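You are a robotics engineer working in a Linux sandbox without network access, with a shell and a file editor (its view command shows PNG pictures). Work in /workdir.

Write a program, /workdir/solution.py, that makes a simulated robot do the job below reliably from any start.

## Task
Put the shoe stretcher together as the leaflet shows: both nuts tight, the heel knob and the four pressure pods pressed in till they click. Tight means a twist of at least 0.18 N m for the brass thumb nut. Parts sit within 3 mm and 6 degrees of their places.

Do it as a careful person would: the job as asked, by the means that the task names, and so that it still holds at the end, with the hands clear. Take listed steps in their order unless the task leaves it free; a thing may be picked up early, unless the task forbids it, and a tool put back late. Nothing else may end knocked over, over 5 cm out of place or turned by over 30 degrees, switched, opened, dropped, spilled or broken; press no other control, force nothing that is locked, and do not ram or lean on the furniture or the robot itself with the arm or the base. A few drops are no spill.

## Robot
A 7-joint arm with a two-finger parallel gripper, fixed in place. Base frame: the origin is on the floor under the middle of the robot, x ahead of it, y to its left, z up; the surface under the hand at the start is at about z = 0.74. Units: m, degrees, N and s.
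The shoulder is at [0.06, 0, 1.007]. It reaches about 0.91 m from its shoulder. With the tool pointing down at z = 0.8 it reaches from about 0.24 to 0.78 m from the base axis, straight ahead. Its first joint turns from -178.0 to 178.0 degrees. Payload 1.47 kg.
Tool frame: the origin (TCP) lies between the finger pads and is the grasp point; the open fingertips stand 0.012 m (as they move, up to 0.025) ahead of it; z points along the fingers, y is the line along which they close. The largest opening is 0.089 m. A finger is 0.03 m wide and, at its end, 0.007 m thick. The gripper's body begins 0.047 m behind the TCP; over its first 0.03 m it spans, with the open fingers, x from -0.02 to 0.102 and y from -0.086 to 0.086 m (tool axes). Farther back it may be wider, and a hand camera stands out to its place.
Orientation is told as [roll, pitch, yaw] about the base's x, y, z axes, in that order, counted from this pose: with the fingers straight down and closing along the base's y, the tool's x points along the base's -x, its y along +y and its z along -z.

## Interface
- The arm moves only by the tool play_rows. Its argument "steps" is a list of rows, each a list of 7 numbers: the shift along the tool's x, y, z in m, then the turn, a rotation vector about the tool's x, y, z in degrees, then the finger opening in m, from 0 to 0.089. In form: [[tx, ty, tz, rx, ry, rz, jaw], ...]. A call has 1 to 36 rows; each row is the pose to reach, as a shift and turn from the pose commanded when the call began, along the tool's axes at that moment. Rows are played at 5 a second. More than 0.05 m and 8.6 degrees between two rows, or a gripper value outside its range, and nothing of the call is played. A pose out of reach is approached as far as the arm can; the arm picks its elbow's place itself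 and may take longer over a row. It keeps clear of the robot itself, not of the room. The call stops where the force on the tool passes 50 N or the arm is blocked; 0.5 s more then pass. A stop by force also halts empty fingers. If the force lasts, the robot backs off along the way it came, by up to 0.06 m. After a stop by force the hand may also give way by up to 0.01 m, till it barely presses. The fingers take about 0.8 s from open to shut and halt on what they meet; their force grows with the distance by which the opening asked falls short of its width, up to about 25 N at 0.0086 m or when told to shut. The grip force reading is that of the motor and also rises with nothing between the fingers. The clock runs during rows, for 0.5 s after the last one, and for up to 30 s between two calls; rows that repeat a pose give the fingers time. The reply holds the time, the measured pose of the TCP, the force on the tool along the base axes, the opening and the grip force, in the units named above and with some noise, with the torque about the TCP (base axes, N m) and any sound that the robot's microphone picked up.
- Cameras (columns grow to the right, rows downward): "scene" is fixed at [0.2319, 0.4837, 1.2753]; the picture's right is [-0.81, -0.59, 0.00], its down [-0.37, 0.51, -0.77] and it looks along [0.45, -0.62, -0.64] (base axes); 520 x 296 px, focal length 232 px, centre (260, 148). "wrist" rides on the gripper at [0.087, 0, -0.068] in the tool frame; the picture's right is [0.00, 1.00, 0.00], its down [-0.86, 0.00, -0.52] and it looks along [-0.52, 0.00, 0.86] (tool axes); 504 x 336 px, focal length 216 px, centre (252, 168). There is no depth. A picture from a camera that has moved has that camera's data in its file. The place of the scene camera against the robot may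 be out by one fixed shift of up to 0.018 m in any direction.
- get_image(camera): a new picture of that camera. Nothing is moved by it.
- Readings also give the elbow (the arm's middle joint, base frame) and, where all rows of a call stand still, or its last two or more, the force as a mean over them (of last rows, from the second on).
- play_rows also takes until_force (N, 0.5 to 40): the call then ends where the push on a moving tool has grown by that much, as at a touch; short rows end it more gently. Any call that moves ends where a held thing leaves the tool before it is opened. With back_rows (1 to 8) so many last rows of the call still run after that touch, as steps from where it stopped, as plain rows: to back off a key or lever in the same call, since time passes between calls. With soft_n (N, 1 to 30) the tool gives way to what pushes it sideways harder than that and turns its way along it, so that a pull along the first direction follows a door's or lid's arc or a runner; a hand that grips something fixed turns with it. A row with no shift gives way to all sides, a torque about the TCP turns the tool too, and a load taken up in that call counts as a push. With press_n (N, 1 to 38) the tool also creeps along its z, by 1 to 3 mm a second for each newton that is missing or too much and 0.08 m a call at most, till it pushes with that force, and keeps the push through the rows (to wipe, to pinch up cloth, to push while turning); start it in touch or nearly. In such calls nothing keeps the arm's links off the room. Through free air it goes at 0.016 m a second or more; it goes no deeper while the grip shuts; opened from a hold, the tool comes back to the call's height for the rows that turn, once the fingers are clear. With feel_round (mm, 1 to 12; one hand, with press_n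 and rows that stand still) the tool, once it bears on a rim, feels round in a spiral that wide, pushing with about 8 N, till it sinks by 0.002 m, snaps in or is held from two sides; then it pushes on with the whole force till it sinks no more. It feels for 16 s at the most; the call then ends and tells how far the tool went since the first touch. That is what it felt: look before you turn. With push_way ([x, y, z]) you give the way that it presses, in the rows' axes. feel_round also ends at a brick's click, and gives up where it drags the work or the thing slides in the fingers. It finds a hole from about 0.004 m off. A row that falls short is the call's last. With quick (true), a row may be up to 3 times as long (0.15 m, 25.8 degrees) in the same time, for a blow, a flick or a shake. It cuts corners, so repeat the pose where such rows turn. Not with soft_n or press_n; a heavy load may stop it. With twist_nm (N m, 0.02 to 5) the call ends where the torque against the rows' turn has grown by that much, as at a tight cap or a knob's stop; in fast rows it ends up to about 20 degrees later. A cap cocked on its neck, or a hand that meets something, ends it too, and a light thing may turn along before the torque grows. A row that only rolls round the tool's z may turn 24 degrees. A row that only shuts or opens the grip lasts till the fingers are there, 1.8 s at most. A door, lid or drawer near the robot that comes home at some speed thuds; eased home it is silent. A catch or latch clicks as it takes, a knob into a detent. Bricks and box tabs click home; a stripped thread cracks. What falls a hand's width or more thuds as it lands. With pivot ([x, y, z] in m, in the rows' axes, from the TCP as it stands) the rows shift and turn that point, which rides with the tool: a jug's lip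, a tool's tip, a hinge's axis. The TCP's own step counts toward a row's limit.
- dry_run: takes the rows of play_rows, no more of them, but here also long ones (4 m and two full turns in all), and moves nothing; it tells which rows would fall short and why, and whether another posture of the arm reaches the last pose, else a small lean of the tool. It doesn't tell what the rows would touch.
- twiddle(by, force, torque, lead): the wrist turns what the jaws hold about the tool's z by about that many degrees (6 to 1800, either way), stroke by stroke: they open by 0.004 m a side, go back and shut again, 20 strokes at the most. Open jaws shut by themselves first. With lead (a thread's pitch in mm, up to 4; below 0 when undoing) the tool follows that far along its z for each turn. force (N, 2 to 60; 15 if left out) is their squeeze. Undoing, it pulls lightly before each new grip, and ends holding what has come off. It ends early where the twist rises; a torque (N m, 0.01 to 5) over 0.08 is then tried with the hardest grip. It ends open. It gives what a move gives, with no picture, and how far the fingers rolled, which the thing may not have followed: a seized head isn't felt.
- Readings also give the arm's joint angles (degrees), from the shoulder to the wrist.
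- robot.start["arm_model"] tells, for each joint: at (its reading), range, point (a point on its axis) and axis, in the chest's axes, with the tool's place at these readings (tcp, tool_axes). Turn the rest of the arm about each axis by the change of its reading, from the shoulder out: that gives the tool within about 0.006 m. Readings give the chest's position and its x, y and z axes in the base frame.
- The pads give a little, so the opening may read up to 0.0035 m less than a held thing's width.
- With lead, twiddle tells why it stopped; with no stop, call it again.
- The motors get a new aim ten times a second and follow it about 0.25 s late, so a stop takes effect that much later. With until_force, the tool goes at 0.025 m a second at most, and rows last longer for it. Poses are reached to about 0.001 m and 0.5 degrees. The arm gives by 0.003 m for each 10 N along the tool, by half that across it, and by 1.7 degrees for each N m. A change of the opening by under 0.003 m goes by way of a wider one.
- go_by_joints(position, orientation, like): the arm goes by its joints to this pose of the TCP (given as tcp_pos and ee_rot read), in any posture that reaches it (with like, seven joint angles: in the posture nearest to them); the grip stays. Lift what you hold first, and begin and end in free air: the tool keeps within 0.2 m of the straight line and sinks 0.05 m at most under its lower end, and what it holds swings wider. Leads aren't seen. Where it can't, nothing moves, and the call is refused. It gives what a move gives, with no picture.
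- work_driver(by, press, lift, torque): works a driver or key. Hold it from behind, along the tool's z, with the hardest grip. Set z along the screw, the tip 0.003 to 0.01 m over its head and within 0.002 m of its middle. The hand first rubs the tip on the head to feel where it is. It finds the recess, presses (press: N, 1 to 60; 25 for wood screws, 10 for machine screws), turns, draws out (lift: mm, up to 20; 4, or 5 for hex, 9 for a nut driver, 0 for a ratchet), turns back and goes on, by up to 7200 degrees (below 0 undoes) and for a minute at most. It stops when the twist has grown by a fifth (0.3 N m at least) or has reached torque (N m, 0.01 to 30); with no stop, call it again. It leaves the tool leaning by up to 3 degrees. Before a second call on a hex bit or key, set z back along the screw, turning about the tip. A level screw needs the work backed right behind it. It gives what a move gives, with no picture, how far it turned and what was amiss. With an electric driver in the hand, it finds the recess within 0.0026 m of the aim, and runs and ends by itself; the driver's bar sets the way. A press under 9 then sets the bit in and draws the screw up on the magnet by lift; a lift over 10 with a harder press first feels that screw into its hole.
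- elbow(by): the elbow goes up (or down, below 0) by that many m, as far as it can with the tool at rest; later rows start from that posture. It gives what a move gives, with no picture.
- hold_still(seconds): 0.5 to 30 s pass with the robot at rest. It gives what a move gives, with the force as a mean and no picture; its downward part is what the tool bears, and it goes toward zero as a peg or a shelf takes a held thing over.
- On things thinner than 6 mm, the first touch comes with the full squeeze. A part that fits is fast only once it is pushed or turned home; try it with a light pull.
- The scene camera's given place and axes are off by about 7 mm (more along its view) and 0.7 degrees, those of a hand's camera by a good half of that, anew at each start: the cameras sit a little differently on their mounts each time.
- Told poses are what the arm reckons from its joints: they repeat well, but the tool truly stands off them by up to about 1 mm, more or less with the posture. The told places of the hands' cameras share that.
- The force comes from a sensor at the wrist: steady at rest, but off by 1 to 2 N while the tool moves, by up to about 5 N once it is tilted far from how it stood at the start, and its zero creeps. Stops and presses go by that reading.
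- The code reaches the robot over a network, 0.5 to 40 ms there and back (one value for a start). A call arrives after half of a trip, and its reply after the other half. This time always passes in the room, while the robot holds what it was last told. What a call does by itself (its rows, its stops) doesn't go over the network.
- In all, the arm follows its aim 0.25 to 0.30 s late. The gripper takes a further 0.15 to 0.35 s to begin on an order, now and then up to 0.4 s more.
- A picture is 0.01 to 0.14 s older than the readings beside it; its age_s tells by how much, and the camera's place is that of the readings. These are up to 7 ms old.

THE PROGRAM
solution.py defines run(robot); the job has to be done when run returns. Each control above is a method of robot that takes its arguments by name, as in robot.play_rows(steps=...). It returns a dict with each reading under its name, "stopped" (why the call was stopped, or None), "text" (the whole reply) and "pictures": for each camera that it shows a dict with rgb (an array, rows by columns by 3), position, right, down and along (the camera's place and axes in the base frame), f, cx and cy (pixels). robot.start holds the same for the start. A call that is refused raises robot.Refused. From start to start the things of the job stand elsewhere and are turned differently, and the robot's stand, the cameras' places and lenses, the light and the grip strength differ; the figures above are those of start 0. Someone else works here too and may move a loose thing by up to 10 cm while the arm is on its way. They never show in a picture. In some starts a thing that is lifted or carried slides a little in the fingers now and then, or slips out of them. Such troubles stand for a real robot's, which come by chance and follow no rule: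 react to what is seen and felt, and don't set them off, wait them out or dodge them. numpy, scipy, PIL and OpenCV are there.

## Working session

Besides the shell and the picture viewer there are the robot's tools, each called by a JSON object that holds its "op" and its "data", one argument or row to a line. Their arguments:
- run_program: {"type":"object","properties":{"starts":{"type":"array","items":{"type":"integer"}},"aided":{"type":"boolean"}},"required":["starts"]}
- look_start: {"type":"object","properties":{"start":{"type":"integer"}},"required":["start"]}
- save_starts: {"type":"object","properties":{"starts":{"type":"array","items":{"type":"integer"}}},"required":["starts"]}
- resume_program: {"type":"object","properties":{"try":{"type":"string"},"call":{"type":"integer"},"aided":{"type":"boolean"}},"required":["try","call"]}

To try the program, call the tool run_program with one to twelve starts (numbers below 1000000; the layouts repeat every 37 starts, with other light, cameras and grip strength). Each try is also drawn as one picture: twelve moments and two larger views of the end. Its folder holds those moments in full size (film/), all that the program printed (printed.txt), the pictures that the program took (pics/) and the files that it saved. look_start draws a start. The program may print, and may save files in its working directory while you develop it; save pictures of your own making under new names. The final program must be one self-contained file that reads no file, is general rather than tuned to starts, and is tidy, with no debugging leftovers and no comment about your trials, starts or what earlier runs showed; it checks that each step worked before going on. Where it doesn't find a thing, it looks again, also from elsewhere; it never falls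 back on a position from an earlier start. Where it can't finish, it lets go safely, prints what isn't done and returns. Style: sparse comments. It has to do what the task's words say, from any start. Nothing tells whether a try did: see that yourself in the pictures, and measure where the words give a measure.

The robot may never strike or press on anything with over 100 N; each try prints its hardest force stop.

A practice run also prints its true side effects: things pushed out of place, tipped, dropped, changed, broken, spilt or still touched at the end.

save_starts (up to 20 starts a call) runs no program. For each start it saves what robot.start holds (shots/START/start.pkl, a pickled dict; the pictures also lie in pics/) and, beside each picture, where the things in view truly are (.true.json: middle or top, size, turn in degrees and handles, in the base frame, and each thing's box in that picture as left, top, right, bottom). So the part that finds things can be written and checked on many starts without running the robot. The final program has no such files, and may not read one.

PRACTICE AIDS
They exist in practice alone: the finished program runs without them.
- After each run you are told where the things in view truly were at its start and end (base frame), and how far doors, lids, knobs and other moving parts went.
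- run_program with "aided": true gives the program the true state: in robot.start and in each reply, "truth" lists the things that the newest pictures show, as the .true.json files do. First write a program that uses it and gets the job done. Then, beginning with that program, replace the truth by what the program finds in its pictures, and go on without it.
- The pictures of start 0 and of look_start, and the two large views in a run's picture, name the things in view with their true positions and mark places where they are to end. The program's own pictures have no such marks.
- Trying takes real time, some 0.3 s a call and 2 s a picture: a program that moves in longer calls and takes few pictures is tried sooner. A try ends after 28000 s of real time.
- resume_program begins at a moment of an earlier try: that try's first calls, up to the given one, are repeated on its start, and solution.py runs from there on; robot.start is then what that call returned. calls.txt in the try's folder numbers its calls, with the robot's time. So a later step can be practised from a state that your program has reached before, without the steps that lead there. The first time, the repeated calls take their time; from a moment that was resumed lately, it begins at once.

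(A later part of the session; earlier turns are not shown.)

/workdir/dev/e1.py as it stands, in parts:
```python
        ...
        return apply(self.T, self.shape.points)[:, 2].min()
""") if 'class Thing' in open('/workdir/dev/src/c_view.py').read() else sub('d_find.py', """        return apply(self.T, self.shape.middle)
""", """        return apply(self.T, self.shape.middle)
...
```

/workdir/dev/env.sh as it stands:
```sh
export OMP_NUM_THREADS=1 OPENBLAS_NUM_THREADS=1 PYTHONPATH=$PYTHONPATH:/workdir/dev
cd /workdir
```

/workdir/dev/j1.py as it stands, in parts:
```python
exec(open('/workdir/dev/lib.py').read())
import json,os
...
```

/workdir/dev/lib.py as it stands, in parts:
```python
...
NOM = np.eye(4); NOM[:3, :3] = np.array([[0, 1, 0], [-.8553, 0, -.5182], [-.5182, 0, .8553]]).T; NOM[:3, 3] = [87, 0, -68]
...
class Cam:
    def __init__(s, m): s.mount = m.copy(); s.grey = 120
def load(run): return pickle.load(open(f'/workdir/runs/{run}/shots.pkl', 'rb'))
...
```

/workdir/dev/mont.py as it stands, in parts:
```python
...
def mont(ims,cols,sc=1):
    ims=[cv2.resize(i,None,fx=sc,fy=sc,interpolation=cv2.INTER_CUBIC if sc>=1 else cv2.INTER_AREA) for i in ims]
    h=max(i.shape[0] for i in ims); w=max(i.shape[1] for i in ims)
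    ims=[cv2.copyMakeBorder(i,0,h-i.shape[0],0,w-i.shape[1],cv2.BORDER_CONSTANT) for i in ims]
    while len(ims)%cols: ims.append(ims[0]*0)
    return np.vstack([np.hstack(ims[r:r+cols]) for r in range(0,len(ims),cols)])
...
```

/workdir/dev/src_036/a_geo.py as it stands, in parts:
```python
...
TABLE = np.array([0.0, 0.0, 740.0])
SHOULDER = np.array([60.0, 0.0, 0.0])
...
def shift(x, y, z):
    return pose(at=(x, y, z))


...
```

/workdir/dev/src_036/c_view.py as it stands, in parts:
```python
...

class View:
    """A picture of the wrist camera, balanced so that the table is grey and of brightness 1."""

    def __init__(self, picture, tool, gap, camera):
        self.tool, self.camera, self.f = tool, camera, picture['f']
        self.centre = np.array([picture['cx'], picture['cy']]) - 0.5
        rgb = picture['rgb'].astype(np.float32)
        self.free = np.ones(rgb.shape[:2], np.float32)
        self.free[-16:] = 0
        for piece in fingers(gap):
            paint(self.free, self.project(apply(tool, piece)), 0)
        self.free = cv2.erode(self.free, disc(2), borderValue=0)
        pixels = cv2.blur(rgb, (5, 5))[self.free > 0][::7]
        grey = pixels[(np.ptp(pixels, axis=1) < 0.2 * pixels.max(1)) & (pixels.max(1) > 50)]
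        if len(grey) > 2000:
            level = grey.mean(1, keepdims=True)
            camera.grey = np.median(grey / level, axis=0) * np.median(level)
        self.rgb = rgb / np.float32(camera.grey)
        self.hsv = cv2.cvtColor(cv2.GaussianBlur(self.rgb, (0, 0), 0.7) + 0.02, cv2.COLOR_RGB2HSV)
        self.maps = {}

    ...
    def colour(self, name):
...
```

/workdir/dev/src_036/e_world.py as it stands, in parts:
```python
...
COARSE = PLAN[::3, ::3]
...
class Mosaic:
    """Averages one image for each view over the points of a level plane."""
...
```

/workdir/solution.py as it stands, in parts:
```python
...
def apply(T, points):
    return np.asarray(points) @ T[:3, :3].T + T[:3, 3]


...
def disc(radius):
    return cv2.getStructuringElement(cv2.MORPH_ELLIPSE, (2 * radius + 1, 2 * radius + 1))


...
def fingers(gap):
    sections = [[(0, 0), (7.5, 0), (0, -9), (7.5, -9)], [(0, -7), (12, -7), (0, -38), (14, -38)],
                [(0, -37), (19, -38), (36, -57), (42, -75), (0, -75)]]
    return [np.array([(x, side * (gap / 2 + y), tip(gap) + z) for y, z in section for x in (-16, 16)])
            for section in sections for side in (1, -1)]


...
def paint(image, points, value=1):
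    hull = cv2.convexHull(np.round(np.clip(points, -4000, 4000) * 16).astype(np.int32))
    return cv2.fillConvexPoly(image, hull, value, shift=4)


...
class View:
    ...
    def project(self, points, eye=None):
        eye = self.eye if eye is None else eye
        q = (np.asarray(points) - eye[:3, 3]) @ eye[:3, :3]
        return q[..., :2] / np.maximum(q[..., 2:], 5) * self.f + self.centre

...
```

```bash
cd /workdir && sed -n 1319,1356p solution.py && cat dev/src/e_world.py
```

```text
    def survey(self, side):
        """Finds the bed, learns from it how the camera sits, and then finds the parts."""
        far, self.world = self.sweep(side), World()
        self.world.find_table(far)
        self.world.find_leaflet(far, side)
        self.world.scan(far, radius=750, colours=['green'])
        for bed in self.world.all(BED):
            relief = cv2.dilate(self.world.relief(), disc(20))
            poses = [self.aimed(apply(bed.T, (x, 0, 15)), side + turn, 0, distance)
                     for x, turn, distance in [(0, -135, 250), (60, -50, 205), (-70, 45, 205), (20, 135, 215)]]
            views = self.views_from(T for T in poses if self.roomy(T, relief)) + [v for v in far if v.sees(bed.middle)]
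            told, results = self.arm.mount, []
            for turn in (0, 180):
                results.append((judge(BED, calibrate(self.arm, bed.T @ rz(turn), views), views), self.arm.mount))
                self.arm.mount = told
            best, mount = max(results, key=lambda result: result[0].quality)
            if best.quality > SURE:
                self.bed, bed.T, bed.mounted, self.arm.mount = bed, best.T, True, mount
                self.world.scan(far)
                return True
        return False

    def track_bed(self, views, guess=None):
        """Follows the bed, which is loose, with all that is mounted on it. False if the views do not show it."""
        riders = [t for t in self.world.things if t.mounted]
        others = [(t.shape, t.T) for t in riders if t is not self.bed]
        if self.held:
            others.append((self.held.shape, self.arm.T @ inv(self.hold)))
        guess = self.bed.T if guess is None else guess
        found = max((judge(BED, refine(BED, guess, views, FLAT, spans, others), views, others)
                     for spans in [(4, 3, 2, 2), (20, 14, 9, 6, 4, 3, 2, 2)]), key=lambda thing: thing.quality)
        if found.quality < 0.38:
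            return False
        self.world.move(riders, found.T @ inv(self.bed.T))
        return True

    def refind_bed(self):
        views, fresh = self.views_of(self.bed.middle, 330), World()
# ---------------------------------------------------------------- what lies where

CELL, HALF = 2.0, 500
PLAN = grid(SHOULDER, HALF, CELL, 0).astype(np.float32)
COARSE = PLAN[::3, ::3]
SURE = 0.5


def cell_of(points):
    cells = np.clip(np.round((np.asarray(points)[..., :2] - SHOULDER[:2]) / CELL).astype(int) + HALF, 0, 2 * HALF)
    return cells[..., 1], cells[..., 0]


def window(low, high):
    (top, left), (bottom, right) = cell_of(low), cell_of(high)
    return slice(top, bottom + 1), slice(left, right + 1)


def heights(things):
    """A map of how high the things stand."""
    result = np.zeros(PLAN.shape[:2], np.float32)
    for thing in things:
        for piece, planes in zip(thing.shape.pieces, thing.shape.planes):
            corners, planes = apply(thing.T, piece), planes @ inv(thing.T)
            area = window(corners.min(0) - CELL, corners.max(0) + CELL)
            slope = planes[:, 2] + 1e-7
            z = -(PLAN[area][..., :2] @ planes[:, :2].T + planes[:, 3] - 0.5 * norm(planes[:, :2], axis=1)) / slope
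            top, bottom = z[..., slope > 0].min(2), z[..., slope < 0].max(2)
            result[area] = np.maximum(result[area], top * (top >= bottom))
    return result


class Mosaic:
    """Averages one image for each view over the points of a level plane."""

    def __init__(self, views, plane):
        self.pixels = [np.float32(view.project(plane, np.float32(view.eye))) for view in views]
        self.seen = [sample(view.free, pixels) * (norm(plane - view.eye[:3, 3], axis=2) < 2.2 * view.eye[2, 3])
                     for view, pixels in zip(views, self.pixels)]

    def __call__(self, images):
        total = sum(sample(image, pixels) * seen for image, pixels, seen in zip(images, self.pixels, self.seen))
        return np.float32(total / np.maximum(sum(self.seen), 1))


class World:
    def __init__(self):
        self.things, self.puzzles = [], []
        self.table = np.ones(PLAN.shape[:2], bool)
        self.bare = np.zeros(PLAN.shape[:2], bool)

    def all(self, *shapes):
        return [thing for thing in self.things if thing.shape in shapes]

    def loose(self, shape):
        return [thing for thing in self.all(shape) if not thing.mounted]

    def relief(self, without=()):
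        return heights([thing for thing in self.things if thing not in without])

    @staticmethod
    def move(things, change):
        for thing in things:
            thing.T = change @ thing.T

    def leads(self, shape, last):
        """Places where such a part may be, the likeliest first."""
        groups = [[t.middle for t in self.loose(shape)],
                  [spot for colour, spot in self.puzzles if colour == shape.colour],
                  [t.middle for t in self.all(*PARTS) if t.shape.colour == shape.colour and not t.mounted],
                  [t.middle for t in self.all(LINK_REST) if shape is LINK]]
        return [spot for group in groups for spot in sorted(group, key=lambda spot: norm(spot - last))
                if norm(spot - SHOULDER) < 900]

    def free_places(self, thing, laid):
        """For spots on the table, the handiest first, the turns of the laid thing that have room there."""
        def roomy_at(spot):
            places = [shift(*spot) @ rz(yaw) @ laid for yaw in range(0, 360, 30)]
            return [place for place in places if room[cell_of(apply(place, part_skin(thing.shape)))].min() > 25]

        free = cv2.morphologyEx(np.uint8(self.bare), cv2.MORPH_CLOSE, disc(12)) & (self.relief([thing]) == 0)
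        for _, puzzle in self.puzzles:
            free[window(puzzle - 12, puzzle + 12)] = 0
        room, inland = (cv2.distanceTransform(np.uint8(area), cv2.DIST_L2, 5) * CELL for area in (free, self.table))
        spots = PLAN[::15, ::15]
        spots = spots[(room[::15, ::15] > 38) & (norm(spots - SHOULDER, axis=2) < 680)]
        spare, to_edge = (distances[cell_of(spots)] - thing.shape.radius for distances in (room, inland))
        cost = (norm(spots - thing.middle, axis=1) + np.abs(norm(spots - SHOULDER, axis=1) - 480)
                - 4 * np.minimum(spare, 70) - 1.5 * np.minimum(to_edge, 200) + 300 * (spare < 25))
        return islice(filter(None, map(roomy_at, spots[np.argsort(cost)])), 25)

    def find_table(self, views):
        """Cuts the floor off the plan by straight lines."""
        mosaic = Mosaic(views, COARSE)
        grey, floor = (mosaic(view.colour(name) for view in views) for name in ('table', 'floor'))
        votes, points = (floor - grey).ravel(), COARSE.reshape(-1, 3)
        for _ in range(3):
            points, votes, cuts = points[votes != 0], votes[votes != 0], []
            for angle in range(360):
                gains = np.cumsum(np.bincount(((points @ rz(angle)[:3, 0] + 1600) / 4).astype(int), votes, 1))
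                cuts.append((gains.max(), angle, gains.argmax() * 4 - 1596))
            gain, angle, edge = max(cuts)
            if gain < 300:
                break
            votes = votes * (points @ rz(angle)[:3, 0] > edge)
            self.table &= PLAN @ rz(angle)[:3, 0] > edge
        self.bare = self.table & (cv2.resize(grey, PLAN.shape[:2]) > 0.5)

    def find_leaflet(self, views, side):
        """It stands beyond the bed, whose bearing is side, and is known by its bright lower edge."""
        mosaic = Mosaic(views, COARSE)
        grey, paper = (mosaic(view.colour(name) for view in views) for name in ('table', 'paper'))
        image, guesses, away = paper * self.table[::3, ::3] - grey * (1 - paper), [], COARSE - SHOULDER
        beyond = away @ rz(side)[:3, 0] > np.maximum(400, 0.68 * norm(away, axis=2))
        for yaw in side + np.arange(-60, 60, 2):
            mask = np.zeros((91, 91), np.float32)
            paint(mask, apply(rz(yaw), box((-40, 30), (-250, 250), [0]))[:, :2] / (3 * CELL) + 45, -0.6)
            paint(mask, apply(rz(yaw), box((0, 40), (-215, 215), [0]))[:, :2] / (3 * CELL) + 45, 1)
            _, score, _, (x, y) = cv2.minMaxLoc(cv2.filter2D(image, -1, mask, borderType=cv2.BORDER_CONSTANT) * beyond)
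            guesses.append((score, shift(*COARSE[y, x]) @ rz(yaw)))
        score, T = max(guesses, key=lambda guess: guess[0])
        if score > 300:
            self.things.append(Thing(LEAFLET, T))
            behind = apply(T, [(0, 215, 0), (0, -215, 0), (600, 500, 0), (600, -500, 0)])
            self.table &= paint(np.zeros(self.table.shape, np.uint8), (behind - SHOULDER)[:, :2] / CELL + HALF) == 0

    def scan(self, views, centre=SHOULDER, radius=1000, afresh=None, sure=SURE,
             colours=('red', 'steel', 'wood', 'brass', 'blue', 'orange')):
        """Brings the things within radius of centre up to date; one of colour afresh at the centre is sought anew."""
        def near(point):
            return norm((point - centre)[:2]) < radius

        def in_focus(colour, point):
            return colour == afresh and norm((point - centre)[:2]) < (150 if colour == 'red' else 45)

        former = []
        for thing in [t for t in self.things if near(t.middle) and not t.mounted and t.shape in PARTS]:
            showing = [view for view in views if view.sees(thing.middle)]
            if showing:
                again = fitted([(thing.shape, thing.T)], showing, FLAT, self.before(thing.middle, thing))
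                if again.quality < 0.4 or in_focus(thing.shape.colour, thing.middle):
                    self.things.remove(thing)
                    former.append(again)
                elif len(showing) > 1:
                    thing.T = again.T
        self.puzzles = [(colour, spot) for colour, spot in self.puzzles if not near(spot)]
        area = window(centre - radius - 80, centre + radius + 80)
        mosaic = Mosaic(views, PLAN[area] + np.float32(UP * 14))
        for colour in colours:
            if colour != 'steel':
                self.seek(colour, views, mosaic, area, near, in_focus, sure)
            elif not any(near(link.middle) or link.mounted for link in self.all(LINK)):
                self.seek_link(views, near)
        for thing in former:
            rivals = [t for t in self.things if not t.mounted and t.shape.colour == thing.shape.colour
                      and (t.shape is LINK or norm(t.middle - thing.middle) < thing.shape.radius / 2 + 5)]
            if thing.quality > 0.6 and not rivals:
                self.things.append(thing)

    def before(self, spot, but=None):
        """The parts that may hide a thing at this spot."""
        return [(t.shape, t.T) for t in self.all(*PARTS)
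                if t is not but and norm((t.middle - spot)[:2]) < t.shape.radius + 35]

    def seek_link(self, views, near):
        ground, found = self.relief(), []
        for T in [T for view in views for T in hole_pairs(view, (7, 20, 58))]:
            spot = T[:3, 3]
            if near(spot) and self.table[cell_of(spot)] and ground[cell_of(spot)] < spot[2] + 20 \
                    and spot[2] < ground[window(spot - 30, spot + 30)].max() + 15:
                found.append(self.settle([(LINK, T)], [view for view in views if view.sees(spot)], spot))
        best = max(found, key=lambda thing: thing.quality, default=None)
        if best and best.quality > SURE:
            self.things.append(best)

    def settle(self, guesses, views, spot, tumbled=()):
        """Fits the guesses as lying level, and as leaning if the pictures clearly say so."""
        def merit(thing):
            afloat = max(clearance(thing.T, part_skin(thing.shape), ground), -thing.bottom) * (close and not shiny)
            bonus = 0.03 * (thing.T[2, 2] > 0.99)
            if close and thing.shape in PLUGS and thing.T[2, 2] < -0.5:
                bonus = 0.3 * (judge(STEM, thing.T, views, others).quality - 0.25)
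            return thing.quality - 0.07 * np.clip(afloat - 1, 0, 3) + bonus

        if not views or not guesses:
            return Thing(None, None)
        others, ground = self.before(spot), cv2.dilate(self.relief(), disc(1))
        close, shiny = len(views) > 1 and views[0].eye[2, 3] < 300, guesses[0][0] is SPINDLE
        best = fitted(guesses, views, FLAT if shiny or len(views) < 2 else LEVEL, others, merit=merit)
        if close and best.shape in PLUGS:
            cap = apply(best.T, UP * 14)
            ends_up = [(best.shape, shift(*cap) @ ry(tilt) @ shift(0, 0, -14)) for tilt in (0, 180)]
            best = max(best, fitted(ends_up, views, LEVEL, others, merit=merit), key=merit)
        if close and best.shape in PARTS:
            leaning = fitted([(best.shape, best.T), *tumbled], views, FREE, others, merit=merit)
            if merit(leaning) > merit(best) + (0.11 if shiny else 0.05):
                return leaning
        if best.bottom < 2.5 or best.shape not in PARTS:
            T = shift(0, 0, -best.bottom) @ best.T
            best = judge(best.shape, refine(best.shape, T, views, FLAT, (3, 2), others), views, others)
        return best

    def seek(self, colour, views, mosaic, area, near, in_focus, sure):
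        """Explains the patches of one colour, the largest first."""
        done = ~self.table[area]
        shapes = [shape for shape in SHAPES if shape.colour == colour]
        for _ in range(14):
            known = self.all(*shapes, LEAFLET, *[LINK, SPINDLE] * (colour == 'wood'))
            open_to = [view.free * (1 - view.cover(known)) for view in views]
            share = mosaic(view.colour(colour) * free for view, free in zip(views, open_to))
            patches = cv2.morphologyEx(np.uint8((share > 0.3) & ~done), cv2.MORPH_OPEN, disc(2))
            _, labels, stats, centres = cv2.connectedComponentsWithStats(cv2.dilate(patches, disc(2)))
            spots = PLAN[area][0, 0] + np.c_[centres * CELL, np.full(len(centres), 14)]
            order = [k for k in np.argsort(-stats[:, 4]) if k and near(spots[k])]
            if not order:
                return
            spot, size = spots[order[0]], stats[order[0], 2:4].max() * CELL
            showing = sorted((k for k, view in enumerate(views) if view.sees(spot)),
                             key=lambda k: norm(views[k].eye[:3, 3] - spot))[:3]
            seen = [views[k] for k in showing]
            evidence = [(2 * views[k].colour(colour) - 1) * open_to[k] for k in showing]
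            at_large = [shape for shape in shapes if sum(t.mounted for t in self.all(shape)) <= (shape in PAIRS)]
            thing = self.identify(at_large, seen, evidence, spot, size, in_focus(colour, spot))
            if thing.shape is BED:
                return self.things.append(thing)
            needed = sure if in_focus(colour, spot) else SURE
            if thing.quality > needed and all(norm(thing.middle - other.middle) > 9 for other in self.all(*shapes)):
                self.things.append(thing)
            else:
                done |= labels == order[0]
                self.puzzles.append((colour, spot))

    def identify(self, shapes, views, evidence, spot, size, thorough):
        relief = self.relief()
        levels = [np.median(relief[window(spot - 12, spot + 12)])]
        if thorough:
            levels += [*np.percentile(relief[window(spot - size / 2 - 5, spot + size / 2 + 5)], (70, 93))]
        levels = {0, *(3 * round(z / 3) for z in levels if 5 < z < 75)}

        def guesses(rests_of, count):
            found = []
            for shape in shapes:
                poses = [shift(0, 0, z) @ rest for z in levels for rest in rests_of(shape)]
                poses += CRADLED * (shape is SPINDLE)
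                if views and (shape.radius < size + 25 or shape is SPINDLE):
                    found += matches(shape, poses if shape in PARTS else shape.rests, views, evidence, spot[:2],
                                     size / 2 + 10 + max(levels) / 2)
            found = [match for match in found if any(view.sees(apply(match[2], match[1].middle)) for view in views)]
            found.sort(key=lambda match: -match[0])
            kinds = [match[1] for match in found]
            return [(shape, T) for k, (score, shape, T) in enumerate(found)
                    if score > 0.5 * found[0][0] and (k < count or shape not in kinds[:k])]

        if not thorough:
            thing = self.settle(guesses(lambda shape: shape.rests[:1], 12), views, spot)
            if thing.quality > 0.62:
                return thing
        level = guesses(lambda shape: shape.rests + shape.perches, 12 + 6 * len(levels))
        thing = self.settle(level, views, spot)
        if thorough and thing.quality < 0.75 and SPINDLE not in shapes:
            thing = self.settle(level, views, spot, guesses(tumbles, 24))
        return thing
```

```bash
cd /workdir && . dev/env.sh && cat runs/036_start133/pics/002_wrist.json; echo; grep -n "grey" solution.py; cat dev/mont.py | head -20; cat dev/sheet.py; sed -n '/^class Arm/,/def follow/p' dev/src/f_arm.py | head -70; ls shots | wc -l; nproc
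```

```text
{"position": [0.6025, -0.0006, 1.1467], "right": [-0.0001, -1.0, 0.0003], "down": [-0.9946, 0.0001, 0.1044], "along": [-0.1044, -0.0004, -0.9946], "f": 216.1, "cx": 252.0, "cy": 168.0, "age_s": 0.096}
280:    """A picture of the wrist camera, balanced so that the table is grey and of brightness 1."""
292:        grey = pixels[(np.ptp(pixels, axis=1) < 0.2 * pixels.max(1)) & (pixels.max(1) > 50)]
293:        if len(grey) > 2000:
294:            level = grey.mean(1, keepdims=True)
295:            camera.grey = np.median(grey / level, axis=0) * np.median(level)
296:        self.rgb = rgb / np.float32(camera.grey)
545:    """Poses of the link that two dark spots on a grey ground would suit."""
658:        grey, floor = (mosaic(view.colour(name) for view in views) for name in ('table', 'floor'))
659:        votes, points = (floor - grey).ravel(), COARSE.reshape(-1, 3)
670:        self.bare = self.table & (cv2.resize(grey, PLAN.shape[:2]) > 0.5)
675:        grey, paper = (mosaic(view.colour(name) for view in views) for name in ('table', 'paper'))
676:        image, guesses, away = paper * self.table[::3, ::3] - grey * (1 - paper), [], COARSE - SHOULDER
936:        self.mount, self.grey = inv(self.T) @ eye, 120
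import sys,pickle,cv2,numpy as np
def load(f):
    if f.endswith('.pkl'):
        r=pickle.load(open(f,'rb')); p=list(r['pictures'].values())[-1] if 'pictures' in r else r
        return np.ascontiguousarray(p['rgb'][...,::-1])
    return cv2.imread(f)
def mont(ims,cols,sc=1):
    ims=[cv2.resize(i,None,fx=sc,fy=sc,interpolation=cv2.INTER_CUBIC if sc>=1 else cv2.INTER_AREA) for i in ims]
    h=max(i.shape[0] for i in ims); w=max(i.shape[1] for i in ims)
    ims=[cv2.copyMakeBorder(i,0,h-i.shape[0],0,w-i.shape[1],cv2.BORDER_CONSTANT) for i in ims]
    while len(ims)%cols: ims.append(ims[0]*0)
    return np.vstack([np.hstack(ims[r:r+cols]) for r in range(0,len(ims),cols)])
if __name__=='__main__':
    out,cols,sc=sys.argv[1],int(sys.argv[2]),float(sys.argv[3])
    cv2.imwrite(out,mont([load(f) for f in sys.argv[4:]],cols,sc))
import glob,cv2,os,sys,numpy as np
run=sys.argv[1]; W=int(sys.argv[2]); cols=int(sys.argv[3]); out=[]
for n in sys.argv[4:]:
    im=cv2.imread(f'/workdir/runs/{run}/pics/{int(n):03d}_wrist.png'); im=cv2.resize(im,(W,W*2//3),interpolation=cv2.INTER_AREA); cv2.putText(im,n,(4,16),0,.55,(0,0,255),2); out.append(im)
while len(out)%cols: out.append(out[0]*0)
cv2.imwrite('/workdir/pics/sheet.png',np.vstack([np.hstack(out[k:k+cols]) for k in range(0,len(out),cols)]))
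class Arm:
    """The robot's controls, in this program's units. It also stands for the wrist camera."""

    def __init__(self, robot):
        self.robot, self.jaw, self.heard, self.views = robot, OPEN, '', deque(maxlen=7)
        self.kinematics = Kinematics(robot.start)
        self.note(robot.start)
        picture = robot.start['pictures']['wrist']
        eye = shift(*np.array(picture['position']) * 1000 - TABLE)
        eye[:3, :3] = Rotation.from_matrix(np.transpose([picture[k] for k in ('right', 'down', 'along')])).as_matrix()
        self.mount, self.grey = inv(self.T) @ eye, 120

    def note(self, reply):
        self.T, self.gap, self.stopped = tool_pose(reply), reply['finger_gap'] * 1000, reply['stopped'] or ''
        self.joints, self.time = np.array(reply['joint angles']), reply['time']
        self.heard += str(reply.get('heard', ''))

    def look(self):
        self.views.append(View(self.robot.get_image(camera='wrist')['pictures']['wrist'], self.T, self.gap, self))
        return self.views[-1]

    def play(self, poses, **options):
        steps = [inv(self.T) @ T for T in poses]
        rows = [np.r_[step[:3, 3] / 1000, turn_of(step), self.jaw / 1000].round(6).tolist() for step in steps]
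        self.note(self.robot.play_rows(steps=rows, **options))

    def follow(self, path, stride, **options):
20
1
```

```bash
cd /workdir && . dev/env.sh && cat > dev/k1.py <<'E'
from lib import *
import json
def picof(f):
    p=json.load(open(f[:-4]+'.json')); p['rgb']=cv2.imread(f)[...,::-1].copy(); return p
def eyeof(p):
    eye=shift(*np.array(p['position'])*1000-TABLE); eye[:3,:3]=Rotation.from_matrix(np.transpose([p[k] for k in ('right','down','along')])).as_matrix(); return eye
def views_of_run(run,n):
    cam=Cam(NOM); out=[]
    for f in sorted(glob.glob(f'/workdir/runs/{run}/pics/*_wrist.png'))[1:1+n]:
        p=picof(f); v=View(p,eyeof(p)@inv(NOM),88.8,cam); v.name=f[-13:-10]; v.raw=p['rgb']; v.grey=np.ones(3)*cam.grey; out.append(v)
    return out
if __name__=='__main__':
    ims=[]
    for run in ('036_start133','036_start197'):
        for v in views_of_run(run,4):
            green=(Mosaic([v],COARSE)([v.colour('green')])>0.5)&(norm(COARSE-SHOULDER,axis=2)<750)
            print(run,v.name,v.grey,green.sum(), v.colour('green').sum())
            if v.name in('002','004','005'):
                ims+= [v.raw[...,::-1], np.uint8(np.clip(v.rgb[...,::-1]*120,0,255)), np.uint8(np.dstack([v.colour('green')]*3)*255)]
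    cv2.imwrite('/workdir/pics/k1.png',mont(ims,3,0.75))
E
python dev/k1.py
```

```text
036_start133 002 [120. 120. 120.] 19 230.20908
036_start133 004 [120. 120. 120.] 0 6.1665087
036_start133 007 [120. 120. 120.] 0 11.643846
036_start133 009 [120. 120. 120.] 0 2.438619
036_start197 002 [120. 120. 120.] 21 334.5052
036_start197 005 [120. 120. 120.] 1 9.03828
036_start197 007 [120. 120. 120.] 5 75.05444
036_start197 010 [120. 120. 120.] 0 0.0
```

View /workdir/pics/k1.png

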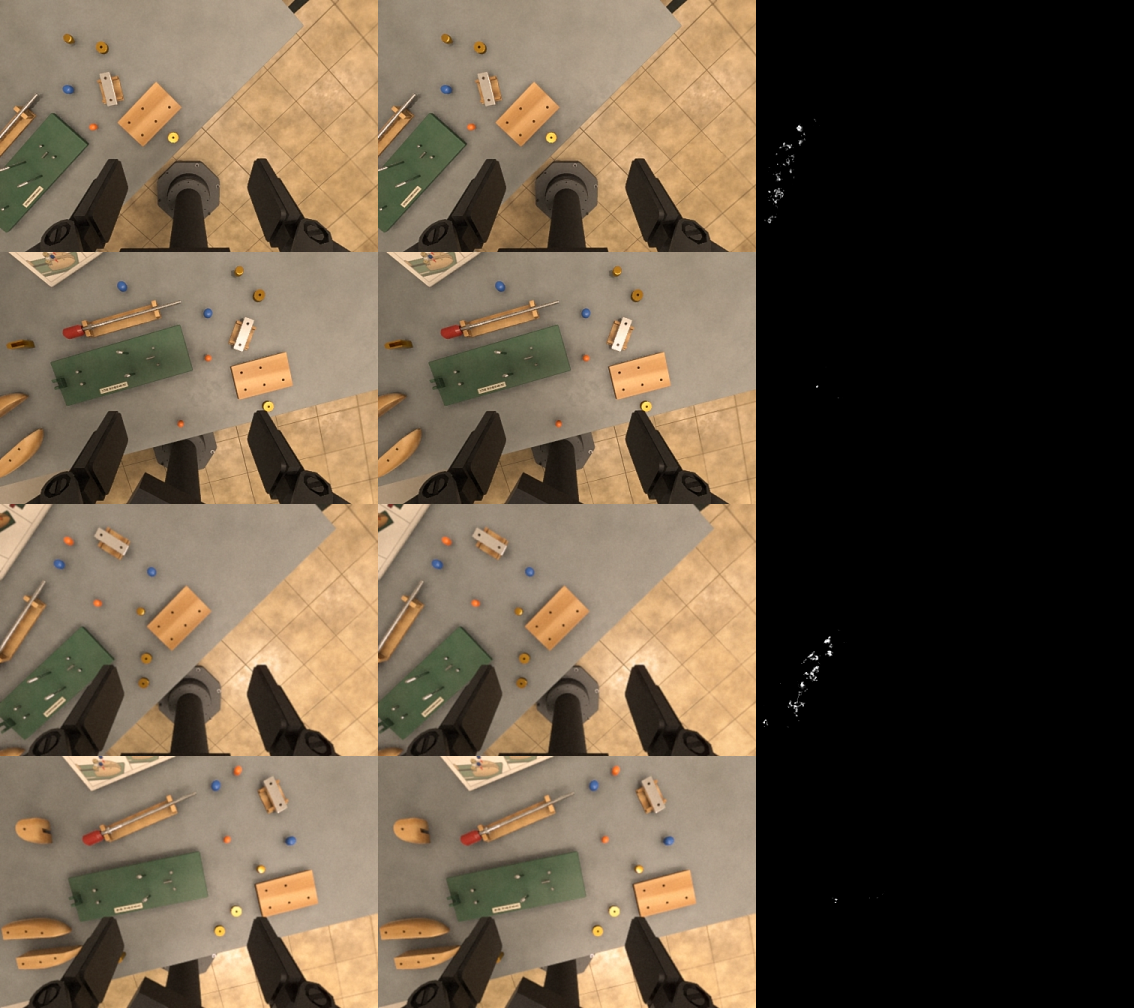

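```bash
cd /workdir && . dev/env.sh && grep -n "def fingers" -A14 solution.py && cat > dev/k2.py <<'E'
from k1 import *
import os
seen={}
for r in sorted(glob.glob('/workdir/runs/*_start*')):
    n=int(r.split('start')[-1].split('_')[0]) if r.split('start')[-1].split('_')[0].isdigit() else None
    fs=sorted(glob.glob(r+'/pics/*_wrist.png'))
    if n is None or len(fs)<8: continue
    if 'go_by_joints' not in open(r+'/calls.txt').readline(): continue
    seen[n]=r
print(len(seen))
rows=[]
for n,r in sorted(seen.items()):
    fs=sorted(glob.glob(r+'/pics/*_wrist.png'))
    p=picof(fs[0]); v=View(p,eyeof(p)@inv(NOM),88.8,Cam(NOM))
    m=np.zeros(v.free.shape,np.float32)
    for piece in fingers(88.8): paint(m,v.project(apply(v.tool,piece)))
    m=cv2.erode(m,disc(6))>0
    b=cv2.blur(np.float32(p['rgb']),(5,5)); f=np.median(b[m],axis=0); fm=b[m].mean(0)
    # table: modal chroma in the upper middle of the second..fourth pictures
    px=[]
    for g in fs[1:(3 if len(fs)<12 else 7)]:
        q=picof(g); px.append(cv2.blur(np.float32(q['rgb']),(5,5))[60:200:3,100:400:3].reshape(-1,3))
    px=np.vstack(px); px=px[px.min(1)>25]; c=np.log(px[:,[0,2]]/px[:,1:2])
    H,xe,ye=np.histogram2d(c[:,0],c[:,1],80,[[-.6,.6]]*2); H=cv2.GaussianBlur(H,(0,0),1.2); i,j=np.unravel_index(H.argmax(),H.shape)
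    mode=np.array([xe[i],ye[j]])+.0075; sel=norm(c-mode,axis=1)<.06; t=np.median(px[sel],axis=0)
    rows.append((n,*np.log(t[[0,2]]/t[1]),t.mean(),np.ptp(t)/t.max(),*np.log(fm[[0,2]]/fm[1]),fm.mean(),sel.mean()))
R=np.array(rows); pickle.dump((seen,R),open('/workdir/dev/casts.pk','wb'))
o=np.argsort(R[:,1]-R[:,2]); print('n  r/g b/g level sat | finger r/g b/g level | share'); print(R[o][:7]); print(R[o][-12:])
d=R[:,1:3]-R[:,5:7]; np.set_printoptions(precision=3); print('table-finger',d.mean(0),d.std(0),d.min(0),d.max(0)); print('level',np.sort(R[:,3])[[0,1,2,-3,-2,-1]], 'sat pct',np.percentile(R[:,4],[0,25,50,75,90,100]))
print('green-magenta',np.sort(R[:,1]+R[:,2])[[0,1,-2,-1]])
E
time python dev/k2.py
```

```text
242:def fingers(gap):
243-    sections = [[(0, 0), (7.5, 0), (0, -9), (7.5, -9)], [(0, -7), (12, -7), (0, -38), (14, -38)],
244-                [(0, -37), (19, -38), (36, -57), (42, -75), (0, -75)]]
245-    return [np.array([(x, side * (gap / 2 + y), tip(gap) + z) for y, z in section for x in (-16, 16)])
246-            for section in sections for side in (1, -1)]
247-
248-
249-def tool_pose(reading):
250-    T = shift(*np.array(reading['tcp_pos']) * 1000 - TABLE)
251-    T[:3, :3] = Rotation.from_euler('xyz', reading['ee_rot'], degrees=True).as_matrix()
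252-    return T @ ry(180)
253-
254-
255-# ---------------------------------------------------------------- seeing
256-
113
n  r/g b/g level sat | finger r/g b/g level | share
[[ 61.    -0.12   0.03 140.47   0.14  -0.07  -0.01  70.48   0.75]
 [152.    -0.12   0.03 144.75   0.14  -0.06  -0.03  81.73   0.76]
 [ 45.    -0.11   0.03 128.51   0.13  -0.07  -0.02  67.42   0.73]
 [ 40.    -0.12   0.   148.01   0.12  -0.06  -0.03 100.61   0.78]
 [ 54.    -0.05   0.04 135.25   0.09  -0.01   0.    68.04   0.8 ]
 [117.    -0.04   0.05 157.29   0.08   0.03  -0.03  58.81   0.73]
 [ 57.    -0.05   0.04 110.13   0.08   0.05  -0.05  37.52   0.74]]
[[ 64.     0.06  -0.05 139.67   0.1    0.16  -0.11  56.75   0.76]
 [ 91.     0.03  -0.09 126.45   0.11   0.08  -0.14  56.16   0.81]
 [ 43.     0.02  -0.09 140.13   0.11   0.11  -0.18  69.21   0.73]
 [ 48.     0.02  -0.1  144.19   0.12   0.1   -0.19  69.77   0.72]
 [ 31.     0.06  -0.07 129.08   0.12   0.13  -0.15  57.67   0.65]
 [ 88.     0.05  -0.09 151.11   0.12   0.1   -0.14  57.43   0.82]
 [ 49.     0.04  -0.1  136.36   0.13   0.11  -0.18  51.22   0.73]
 [ 58.     0.02  -0.11 127.49   0.13   0.08  -0.17  62.87   0.84]
 [ 46.     0.05  -0.09 110.53   0.13   0.1   -0.14  53.85   0.71]
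 [ 26.     0.06  -0.09 105.65   0.15   0.09  -0.15 111.31   0.33]
 [197.     0.1   -0.13 140.98   0.21   0.16  -0.21  65.74   0.64]
 [133.     0.1   -0.14 141.99   0.22   0.19  -0.26  49.33   0.55]]
table-finger [-0.066  0.069] [0.019 0.023] [-0.124  0.031] [-0.025  0.134]
level [101.533 102.013 105.647 160.347 160.533 170.507] sat pct [0.005 0.046 0.059 0.084 0.117 0.215]
green-magenta [-0.142 -0.137  0.01   0.014]
real	0m13.654s
user	0m10.770s
sys	0m0.512s
```

```bash
cd /workdir && . dev/env.sh && cat > dev/k3.py <<'E'
from k1 import *
seen,R=pickle.load(open('/workdir/dev/casts.pk','rb'))
np.set_printoptions(precision=3)
def ch(t): return np.log(t[[0,2]]/t[1])
def est(pixels,tint,spreads):
    for s in spreads:
        b=pixels/tint; g=pixels[(np.ptp(b,axis=1)<s*b.max(1))&(pixels.max(1)>50)]
        if len(g)<=2000: return None
        lv=g.mean(1,keepdims=True); tint=np.median(g/lv,axis=0)*np.median(lv)
    return tint
D=[];E={};free=None;rng=np.random.default_rng(0);LV={}
for row in R:
    n=int(row[0]); fs=sorted(glob.glob(seen[n]+'/pics/*_wrist.png'))
    p=picof(fs[0]); v=View(p,eyeof(p)@inv(NOM),88.8,Cam(NOM))
    m=np.zeros(v.free.shape,np.float32)
    for piece in fingers(88.8): paint(m,v.project(apply(v.tool,piece)))
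    px=cv2.blur(np.float32(p['rgb']),(5,5))[cv2.erode(m,disc(6))>0]+1
    f=np.median(px/px.mean(1,keepdims=True),axis=0); D.append(row[1:3]-ch(f))
    tint=f*np.exp([-.066,0,.069])
    for g in rng.choice(fs[1:],min(12,len(fs)-1),replace=False):
        pixels=cv2.blur(np.float32(cv2.imread(g)[...,::-1]),(5,5))[v.free>0][::7]
        old=est(pixels,np.ones(3),[.2])
        for name,t,s in [('old',np.ones(3),[.2]),('f.2',tint,[.2]),('f.16',tint,[.16]),('f.16.1',tint,[.16,.1]),('f.18.12',tint,[.18,.12])]:
            e=est(pixels,t,s); E.setdefault(name,[]).append(np.nan if e is None else norm(ch(e)-row[1:3]))
            LV.setdefault(name,[]).append((np.nan,np.nan) if e is None or old is None else (norm(ch(e)-ch(old)),abs(np.log(e.mean()/old.mean()))))
D=np.array(D); print('median finger',D.mean(0),D.std(0),D.min(0),D.max(0), 'worst warm-cool',np.sort(D[:,0]-D[:,1])[[0,1,2,-3,-2,-1]])
for k,e in E.items():
    e=np.array(e); print(k,'none',np.isnan(e).mean().round(3),np.nanpercentile(e,[50,90,99,100]),'vs old',np.nanpercentile(np.array(LV[k]),[50,90,99,100],axis=0).T)
E
time python dev/k3.py
```

```text
median finger [-0.065  0.075] [0.012 0.016] [-0.1    0.028] [-0.001  0.138] worst warm-cool [-0.238 -0.214 -0.192 -0.099 -0.089 -0.029]
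old none 0.01 [0.006 0.014 0.03  0.067] vs old [[0. 0. 0. 0.]
 [0. 0. 0. 0.]]
f.2 none 0.0 [0.007 0.015 0.035 0.19 ] vs old [[0.001 0.003 0.007 0.023]
 [0.005 0.027 0.072 0.178]]
f.16 none 0.001 [0.006 0.014 0.03  0.074] vs old [[0.    0.001 0.004 0.021]
 [0.002 0.012 0.051 0.108]]
f.16.1 none 0.001 [0.006 0.013 0.023 0.068] vs old [[0.001 0.004 0.013 0.026]
 [0.006 0.032 0.078 0.202]]
f.18.12 none 0.0 [0.006 0.013 0.025 0.208] vs old [[0.001 0.003 0.011 0.02 ]
 [0.005 0.026 0.062 0.122]]
real	1m47.916s
user	1m28.337s
sys	0m0.898s
```

{"op": "save_starts", "data": {
  "starts": [1001,2317,3559,4783,5021,16349,27581,38803,49177,50411,161639,272861,383087,494323,505559,616771,727993,838219,949447,999667]
}}

```text
shots/1001: start.pkl, pics/000_scene.true.json, pics/000_wrist.true.json
shots/2317: start.pkl, pics/000_scene.true.json, pics/000_wrist.true.json
shots/3559: start.pkl, pics/000_scene.true.json, pics/000_wrist.true.json
shots/4783: start.pkl, pics/000_scene.true.json, pics/000_wrist.true.json
shots/5021: start.pkl, pics/000_scene.true.json, pics/000_wrist.true.json
shots/16349: start.pkl, pics/000_scene.true.json, pics/000_wrist.true.json
shots/27581: start.pkl, pics/000_scene.true.json, pics/000_wrist.true.json
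shots/38803: start.pkl, pics/000_scene.true.json, pics/000_wrist.true.json
shots/49177: start.pkl, pics/000_scene.true.json, pics/000_wrist.true.json
shots/50411: start.pkl, pics/000_scene.true.json, pics/000_wrist.true.json
shots/161639: start.pkl, pics/000_scene.true.json, pics/000_wrist.true.json
shots/272861: start.pkl, pics/000_scene.true.json, pics/000_wrist.true.json
shots/383087: start.pkl, pics/000_scene.true.json, pics/000_wrist.true.json
shots/494323: start.pkl, pics/000_scene.true.json, pics/000_wrist.true.json
shots/505559: start.pkl, pics/000_scene.true.json, pics/000_wrist.true.json
shots/616771: start.pkl, pics/000_scene.true.json, pics/000_wrist.true.json
shots/727993: start.pkl, pics/000_scene.true.json, pics/000_wrist.true.json
shots/838219: start.pkl, pics/000_scene.true.json, pics/000_wrist.true.json
shots/949447: start.pkl, pics/000_scene.true.json, pics/000_wrist.true.json
shots/999667: start.pkl, pics/000_scene.true.json, pics/000_wrist.true.json
```

```bash
cd /workdir && . dev/env.sh && cat > dev/k4.py <<'E'
from k1 import *
seen,R=pickle.load(open('/workdir/dev/casts.pk','rb'))
np.set_printoptions(precision=3)
def ch(t): return np.log(t[...,[0,2]]/t[...,1:2])
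def mask(p):
    v=View(p,eyeof(p)@inv(NOM),88.8,Cam(NOM)); m=np.zeros(v.free.shape,np.float32)
    for piece in fingers(88.8): paint(m,v.project(apply(v.tool,piece)))
    return cv2.erode(m,disc(6))>0
def fing(rgb,m):
    px=cv2.blur(np.float32(rgb),(5,5))[m]+1
    return np.median(px/px.mean(1,keepdims=True),axis=0)
D=[]
for row in R:
    fs=sorted(glob.glob(seen[int(row[0])]+'/pics/*_wrist.png')); m=mask(picof(fs[0]))
    D.append([row[1:3]-ch(fing(cv2.imread(g)[...,::-1],m)) for g in fs[:8]])
D=np.array(D)
for name,d in [('start',D[:,0]),('first look',D[:,1]),('second',D[:,2]),('med 1..3',np.median(D[:,1:4],axis=1)),('med 1..7',np.median(D[:,1:8],axis=1))]:
    w=d[:,0]-d[:,1]; o=np.argsort(w); print(name,d.mean(0),d.std(0),(w-np.median(w))[o[[0,1,2,-3,-2,-1]]],R[o[[0,1,2,-3,-2,-1]],0])
ims=[];out=[]
for n in [1001,2317,3559,4783,5021,16349,27581,38803,49177,50411,161639,272861,383087,494323,505559,616771,727993,838219,949447,999667]:
    p=pickle.load(open(f'/workdir/shots/{n}/start.pkl','rb'))['pictures']['wrist']; out.append((n,*(ch(fing(p['rgb'],mask(p)))+[-.065,.075]).round(2).tolist()))
    im=p['rgb'][...,::-1].copy(); cv2.putText(im,str(n),(4,30),0,1,(0,0,255),2); ims.append(im)
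print(out); cv2.imwrite('/workdir/pics/k4.png',mont(ims,5,0.5))
E
time python dev/k4.py
```

```text
start [-0.065  0.075] [0.012 0.016] [-0.101 -0.078 -0.055  0.037  0.047  0.107] [133.  12.  48.  14.  40.  26.]
first look [-0.058  0.071] [0.012 0.014] [-0.137 -0.076 -0.054  0.035  0.051  0.058] [197. 133.  43.   3.  61.  40.]
second [-0.062  0.065] [0.014 0.02 ] [-0.126 -0.1   -0.07   0.036  0.048  0.123] [197. 133.  31.  30.  40.  26.]
med 1..3 [-0.058  0.065] [0.011 0.016] [-0.136 -0.088 -0.06   0.04   0.046  0.05 ] [197. 133.  43.  26.  61.  40.]
med 1..7 [-0.058  0.072] [0.012 0.016] [-0.13  -0.115 -0.055  0.047  0.052  0.088] [197. 133.  31.  61.  40.  26.]
[(1001, 0.03, -0.13), (2317, -0.04, 0.02), (3559, -0.09, 0.01), (4783, -0.04, -0.06), (5021, -0.05, 0.01), (16349, -0.02, 0.03), (27581, -0.09, 0.02), (38803, -0.1, -0.02), (49177, -0.03, -0.01), (50411, -0.06, 0.03), (161639, 0.02, -0.15), (272861, 0.03, -0.06), (383087, 0.06, -0.08), (494323, -0.01, -0.0), (505559, -0.06, -0.02), (616771, 0.0, -0.1), (727993, 0.05, -0.13), (838219, -0.0, -0.05), (949447, -0.05, -0.02), (999667, 0.02, -0.07)]
real	0m16.717s
user	0m13.870s
sys	0m0.540s
```

View /workdir/pics/k4.png

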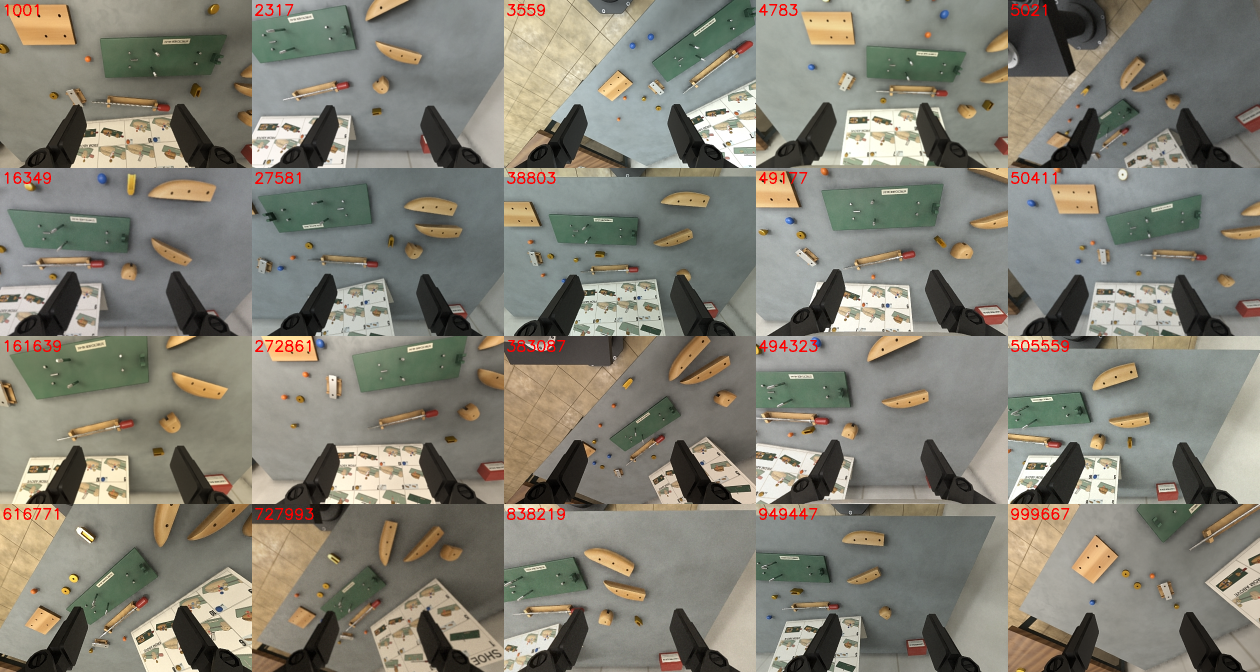

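```bash
cd /workdir && . dev/env.sh && cat > dev/k5.py <<'E'
exec(open('/workdir/dev/k4.py').read().split("for name,d in")[0])
Fg=R[:,None,1:3]-D
for name,f in [('first',Fg[:,1]),('med',np.median(Fg[:,1:8],axis=1))]:
    for a in (1,.9,.8,.75,.7):
        d=R[:,1:3]-a*f; b=np.median(d,axis=0); e=np.ptp(np.c_[d-b,np.zeros(len(d))],axis=1); print(name,a,np.exp(b),np.percentile(e,[50,90,100]))
E
python dev/k5.py
```

```text
first 1 [0.944 1.072] [0.014 0.035 0.135]
first 0.9 [0.948 1.061] [0.009 0.025 0.101]
first 0.8 [0.953 1.051] [0.008 0.018 0.066]
first 0.75 [0.955 1.045] [0.008 0.021 0.049]
first 0.7 [0.956 1.039] [0.009 0.024 0.048]
med 1 [0.944 1.072] [0.014 0.037 0.129]
med 0.9 [0.948 1.061] [0.009 0.026 0.095]
med 0.8 [0.952 1.051] [0.008 0.018 0.099]
med 0.75 [0.953 1.045] [0.008 0.02  0.102]
med 0.7 [0.956 1.039] [0.009 0.022 0.104]
```

```bash
cd /workdir && . dev/env.sh && python - <<'E'
p='dev/src/c_view.py'; s=open(p).read()
old=s[s.index("        self.free = np.ones(rgb.shape[:2], np.float32)\n"):s.index("        if len(grey) > 2000:")]
new='''        smooth, own = cv2.blur(rgb, (5, 5)), np.zeros(rgb.shape[:2], np.float32)
        for piece in fingers(gap):
            paint(own, self.project(apply(tool, piece)))
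        if camera.cast is None:
            camera.cast = table_tint(smooth[cv2.erode(own, disc(6)) > 0] + 1)
            camera.grey = 130 * camera.cast
        own[-16:] = 1
        self.free = cv2.erode(1 - own, disc(2), borderValue=0)
        pixels = smooth[self.free > 0][::7]
        neutral = pixels / camera.cast
        grey = pixels[(np.ptp(neutral, axis=1) < 0.16 * neutral.max(1)) & (pixels.max(1) > 50)]
'''
s=s.replace(old,new)
s=s.replace('''class View:
''','''def table_tint(finger_pixels):
    """The colour cast that the grey table has under this light, judged by the black fingers."""
    tint = np.median(finger_pixels / finger_pixels.mean(1, keepdims=True), axis=0)
    return tint ** 0.75 * (0.955, 1, 1.045)


class View:
''')
open(p,'w').write(s)
p='dev/src/f_arm.py'; s=open(p).read()
s=s.replace("self.mount, self.grey = inv(self.T) @ eye, 120","self.mount, self.cast, self.grey = inv(self.T) @ eye, None, None"); open(p,'w').write(s)
p='dev/lib.py'; s=open(p).read(); s=s.replace("s.grey = 120","s.grey = 120; s.cast = None"); open(p,'w').write(s)
E
grep -n "View(" dev/src/*.py dev/wrap.py
cat > dev/k6.py <<'E'
from k1 import *
PAL={'green':(0,160,0),'wood':(140,190,230),'brass':(0,255,255),'blue':(255,60,0),'orange':(0,120,255),'red':(0,0,255),'paper':(255,255,255),'floor':(130,60,130),'table':(90,90,90)}
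ims=[]
for run in ('036_start133','036_start197','036_start152'):
    for v in views_of_run(run,4):
        green=(Mosaic([v],COARSE)([v.colour('green')])>0.5)&(norm(COARSE-SHOULDER,axis=2)<750)
        print(run,v.name,v.grey,v.camera.cast,green.sum())
    v=views_of_run(run,2)[1 if run[-3:]!='152' else 0]; m=np.zeros(v.rgb.shape,np.uint8)
    for c in ['table','floor','paper','green','wood','brass','blue','orange','red']: m[v.colour(c)>.5]=PAL[c]
    ims+=[np.uint8(np.clip(v.rgb[...,::-1]*120,0,255)),m]
cv2.imwrite('/workdir/pics/k6.png',mont(ims,2,1))
E
python dev/k6.py; sh dev/build.sh final
```

```text
dev/src/f_arm.py:117:        self.views.append(View(self.robot.get_image(camera='wrist')['pictures']['wrist'], self.T, self.gap, self))
dev/wrap.py:29:    self.views.append(View(r['pictures']['wrist'], self.T, self.gap, self)); return self.views[-1]
036_start133 002 [154.17 139.59 120.59] [1.11 1.01 0.87] 919
036_start133 004 [150.95 136.47 117.53] [1.11 1.01 0.87] 1074
036_start133 007 [165.25 149.81 129.82] [1.11 1.01 0.87] 98
036_start133 009 [132.41 119.51 101.96] [1.11 1.01 0.87] 1230
036_start197 002 [151.71 137.1  119.28] [1.12 1.   0.85] 956
036_start197 005 [157.78 142.46 123.56] [1.12 1.   0.85] 1062
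036_start197 007 [175.03 158.56 138.28] [1.12 1.   0.85] 277
036_start197 010 [140.51 126.6  108.82] [1.12 1.   0.85] 1125
036_start152 002 [155.45 173.38 178.52] [0.93 1.03 1.05] 872
036_start152 005 [142.31 158.91 163.97] [0.93 1.03 1.05] 0
036_start152 007 [147.08 163.84 169.01] [0.93 1.03 1.05] 236
036_start152 009 [138.33 154.53 158.84] [0.93 1.03 1.05] 818
```

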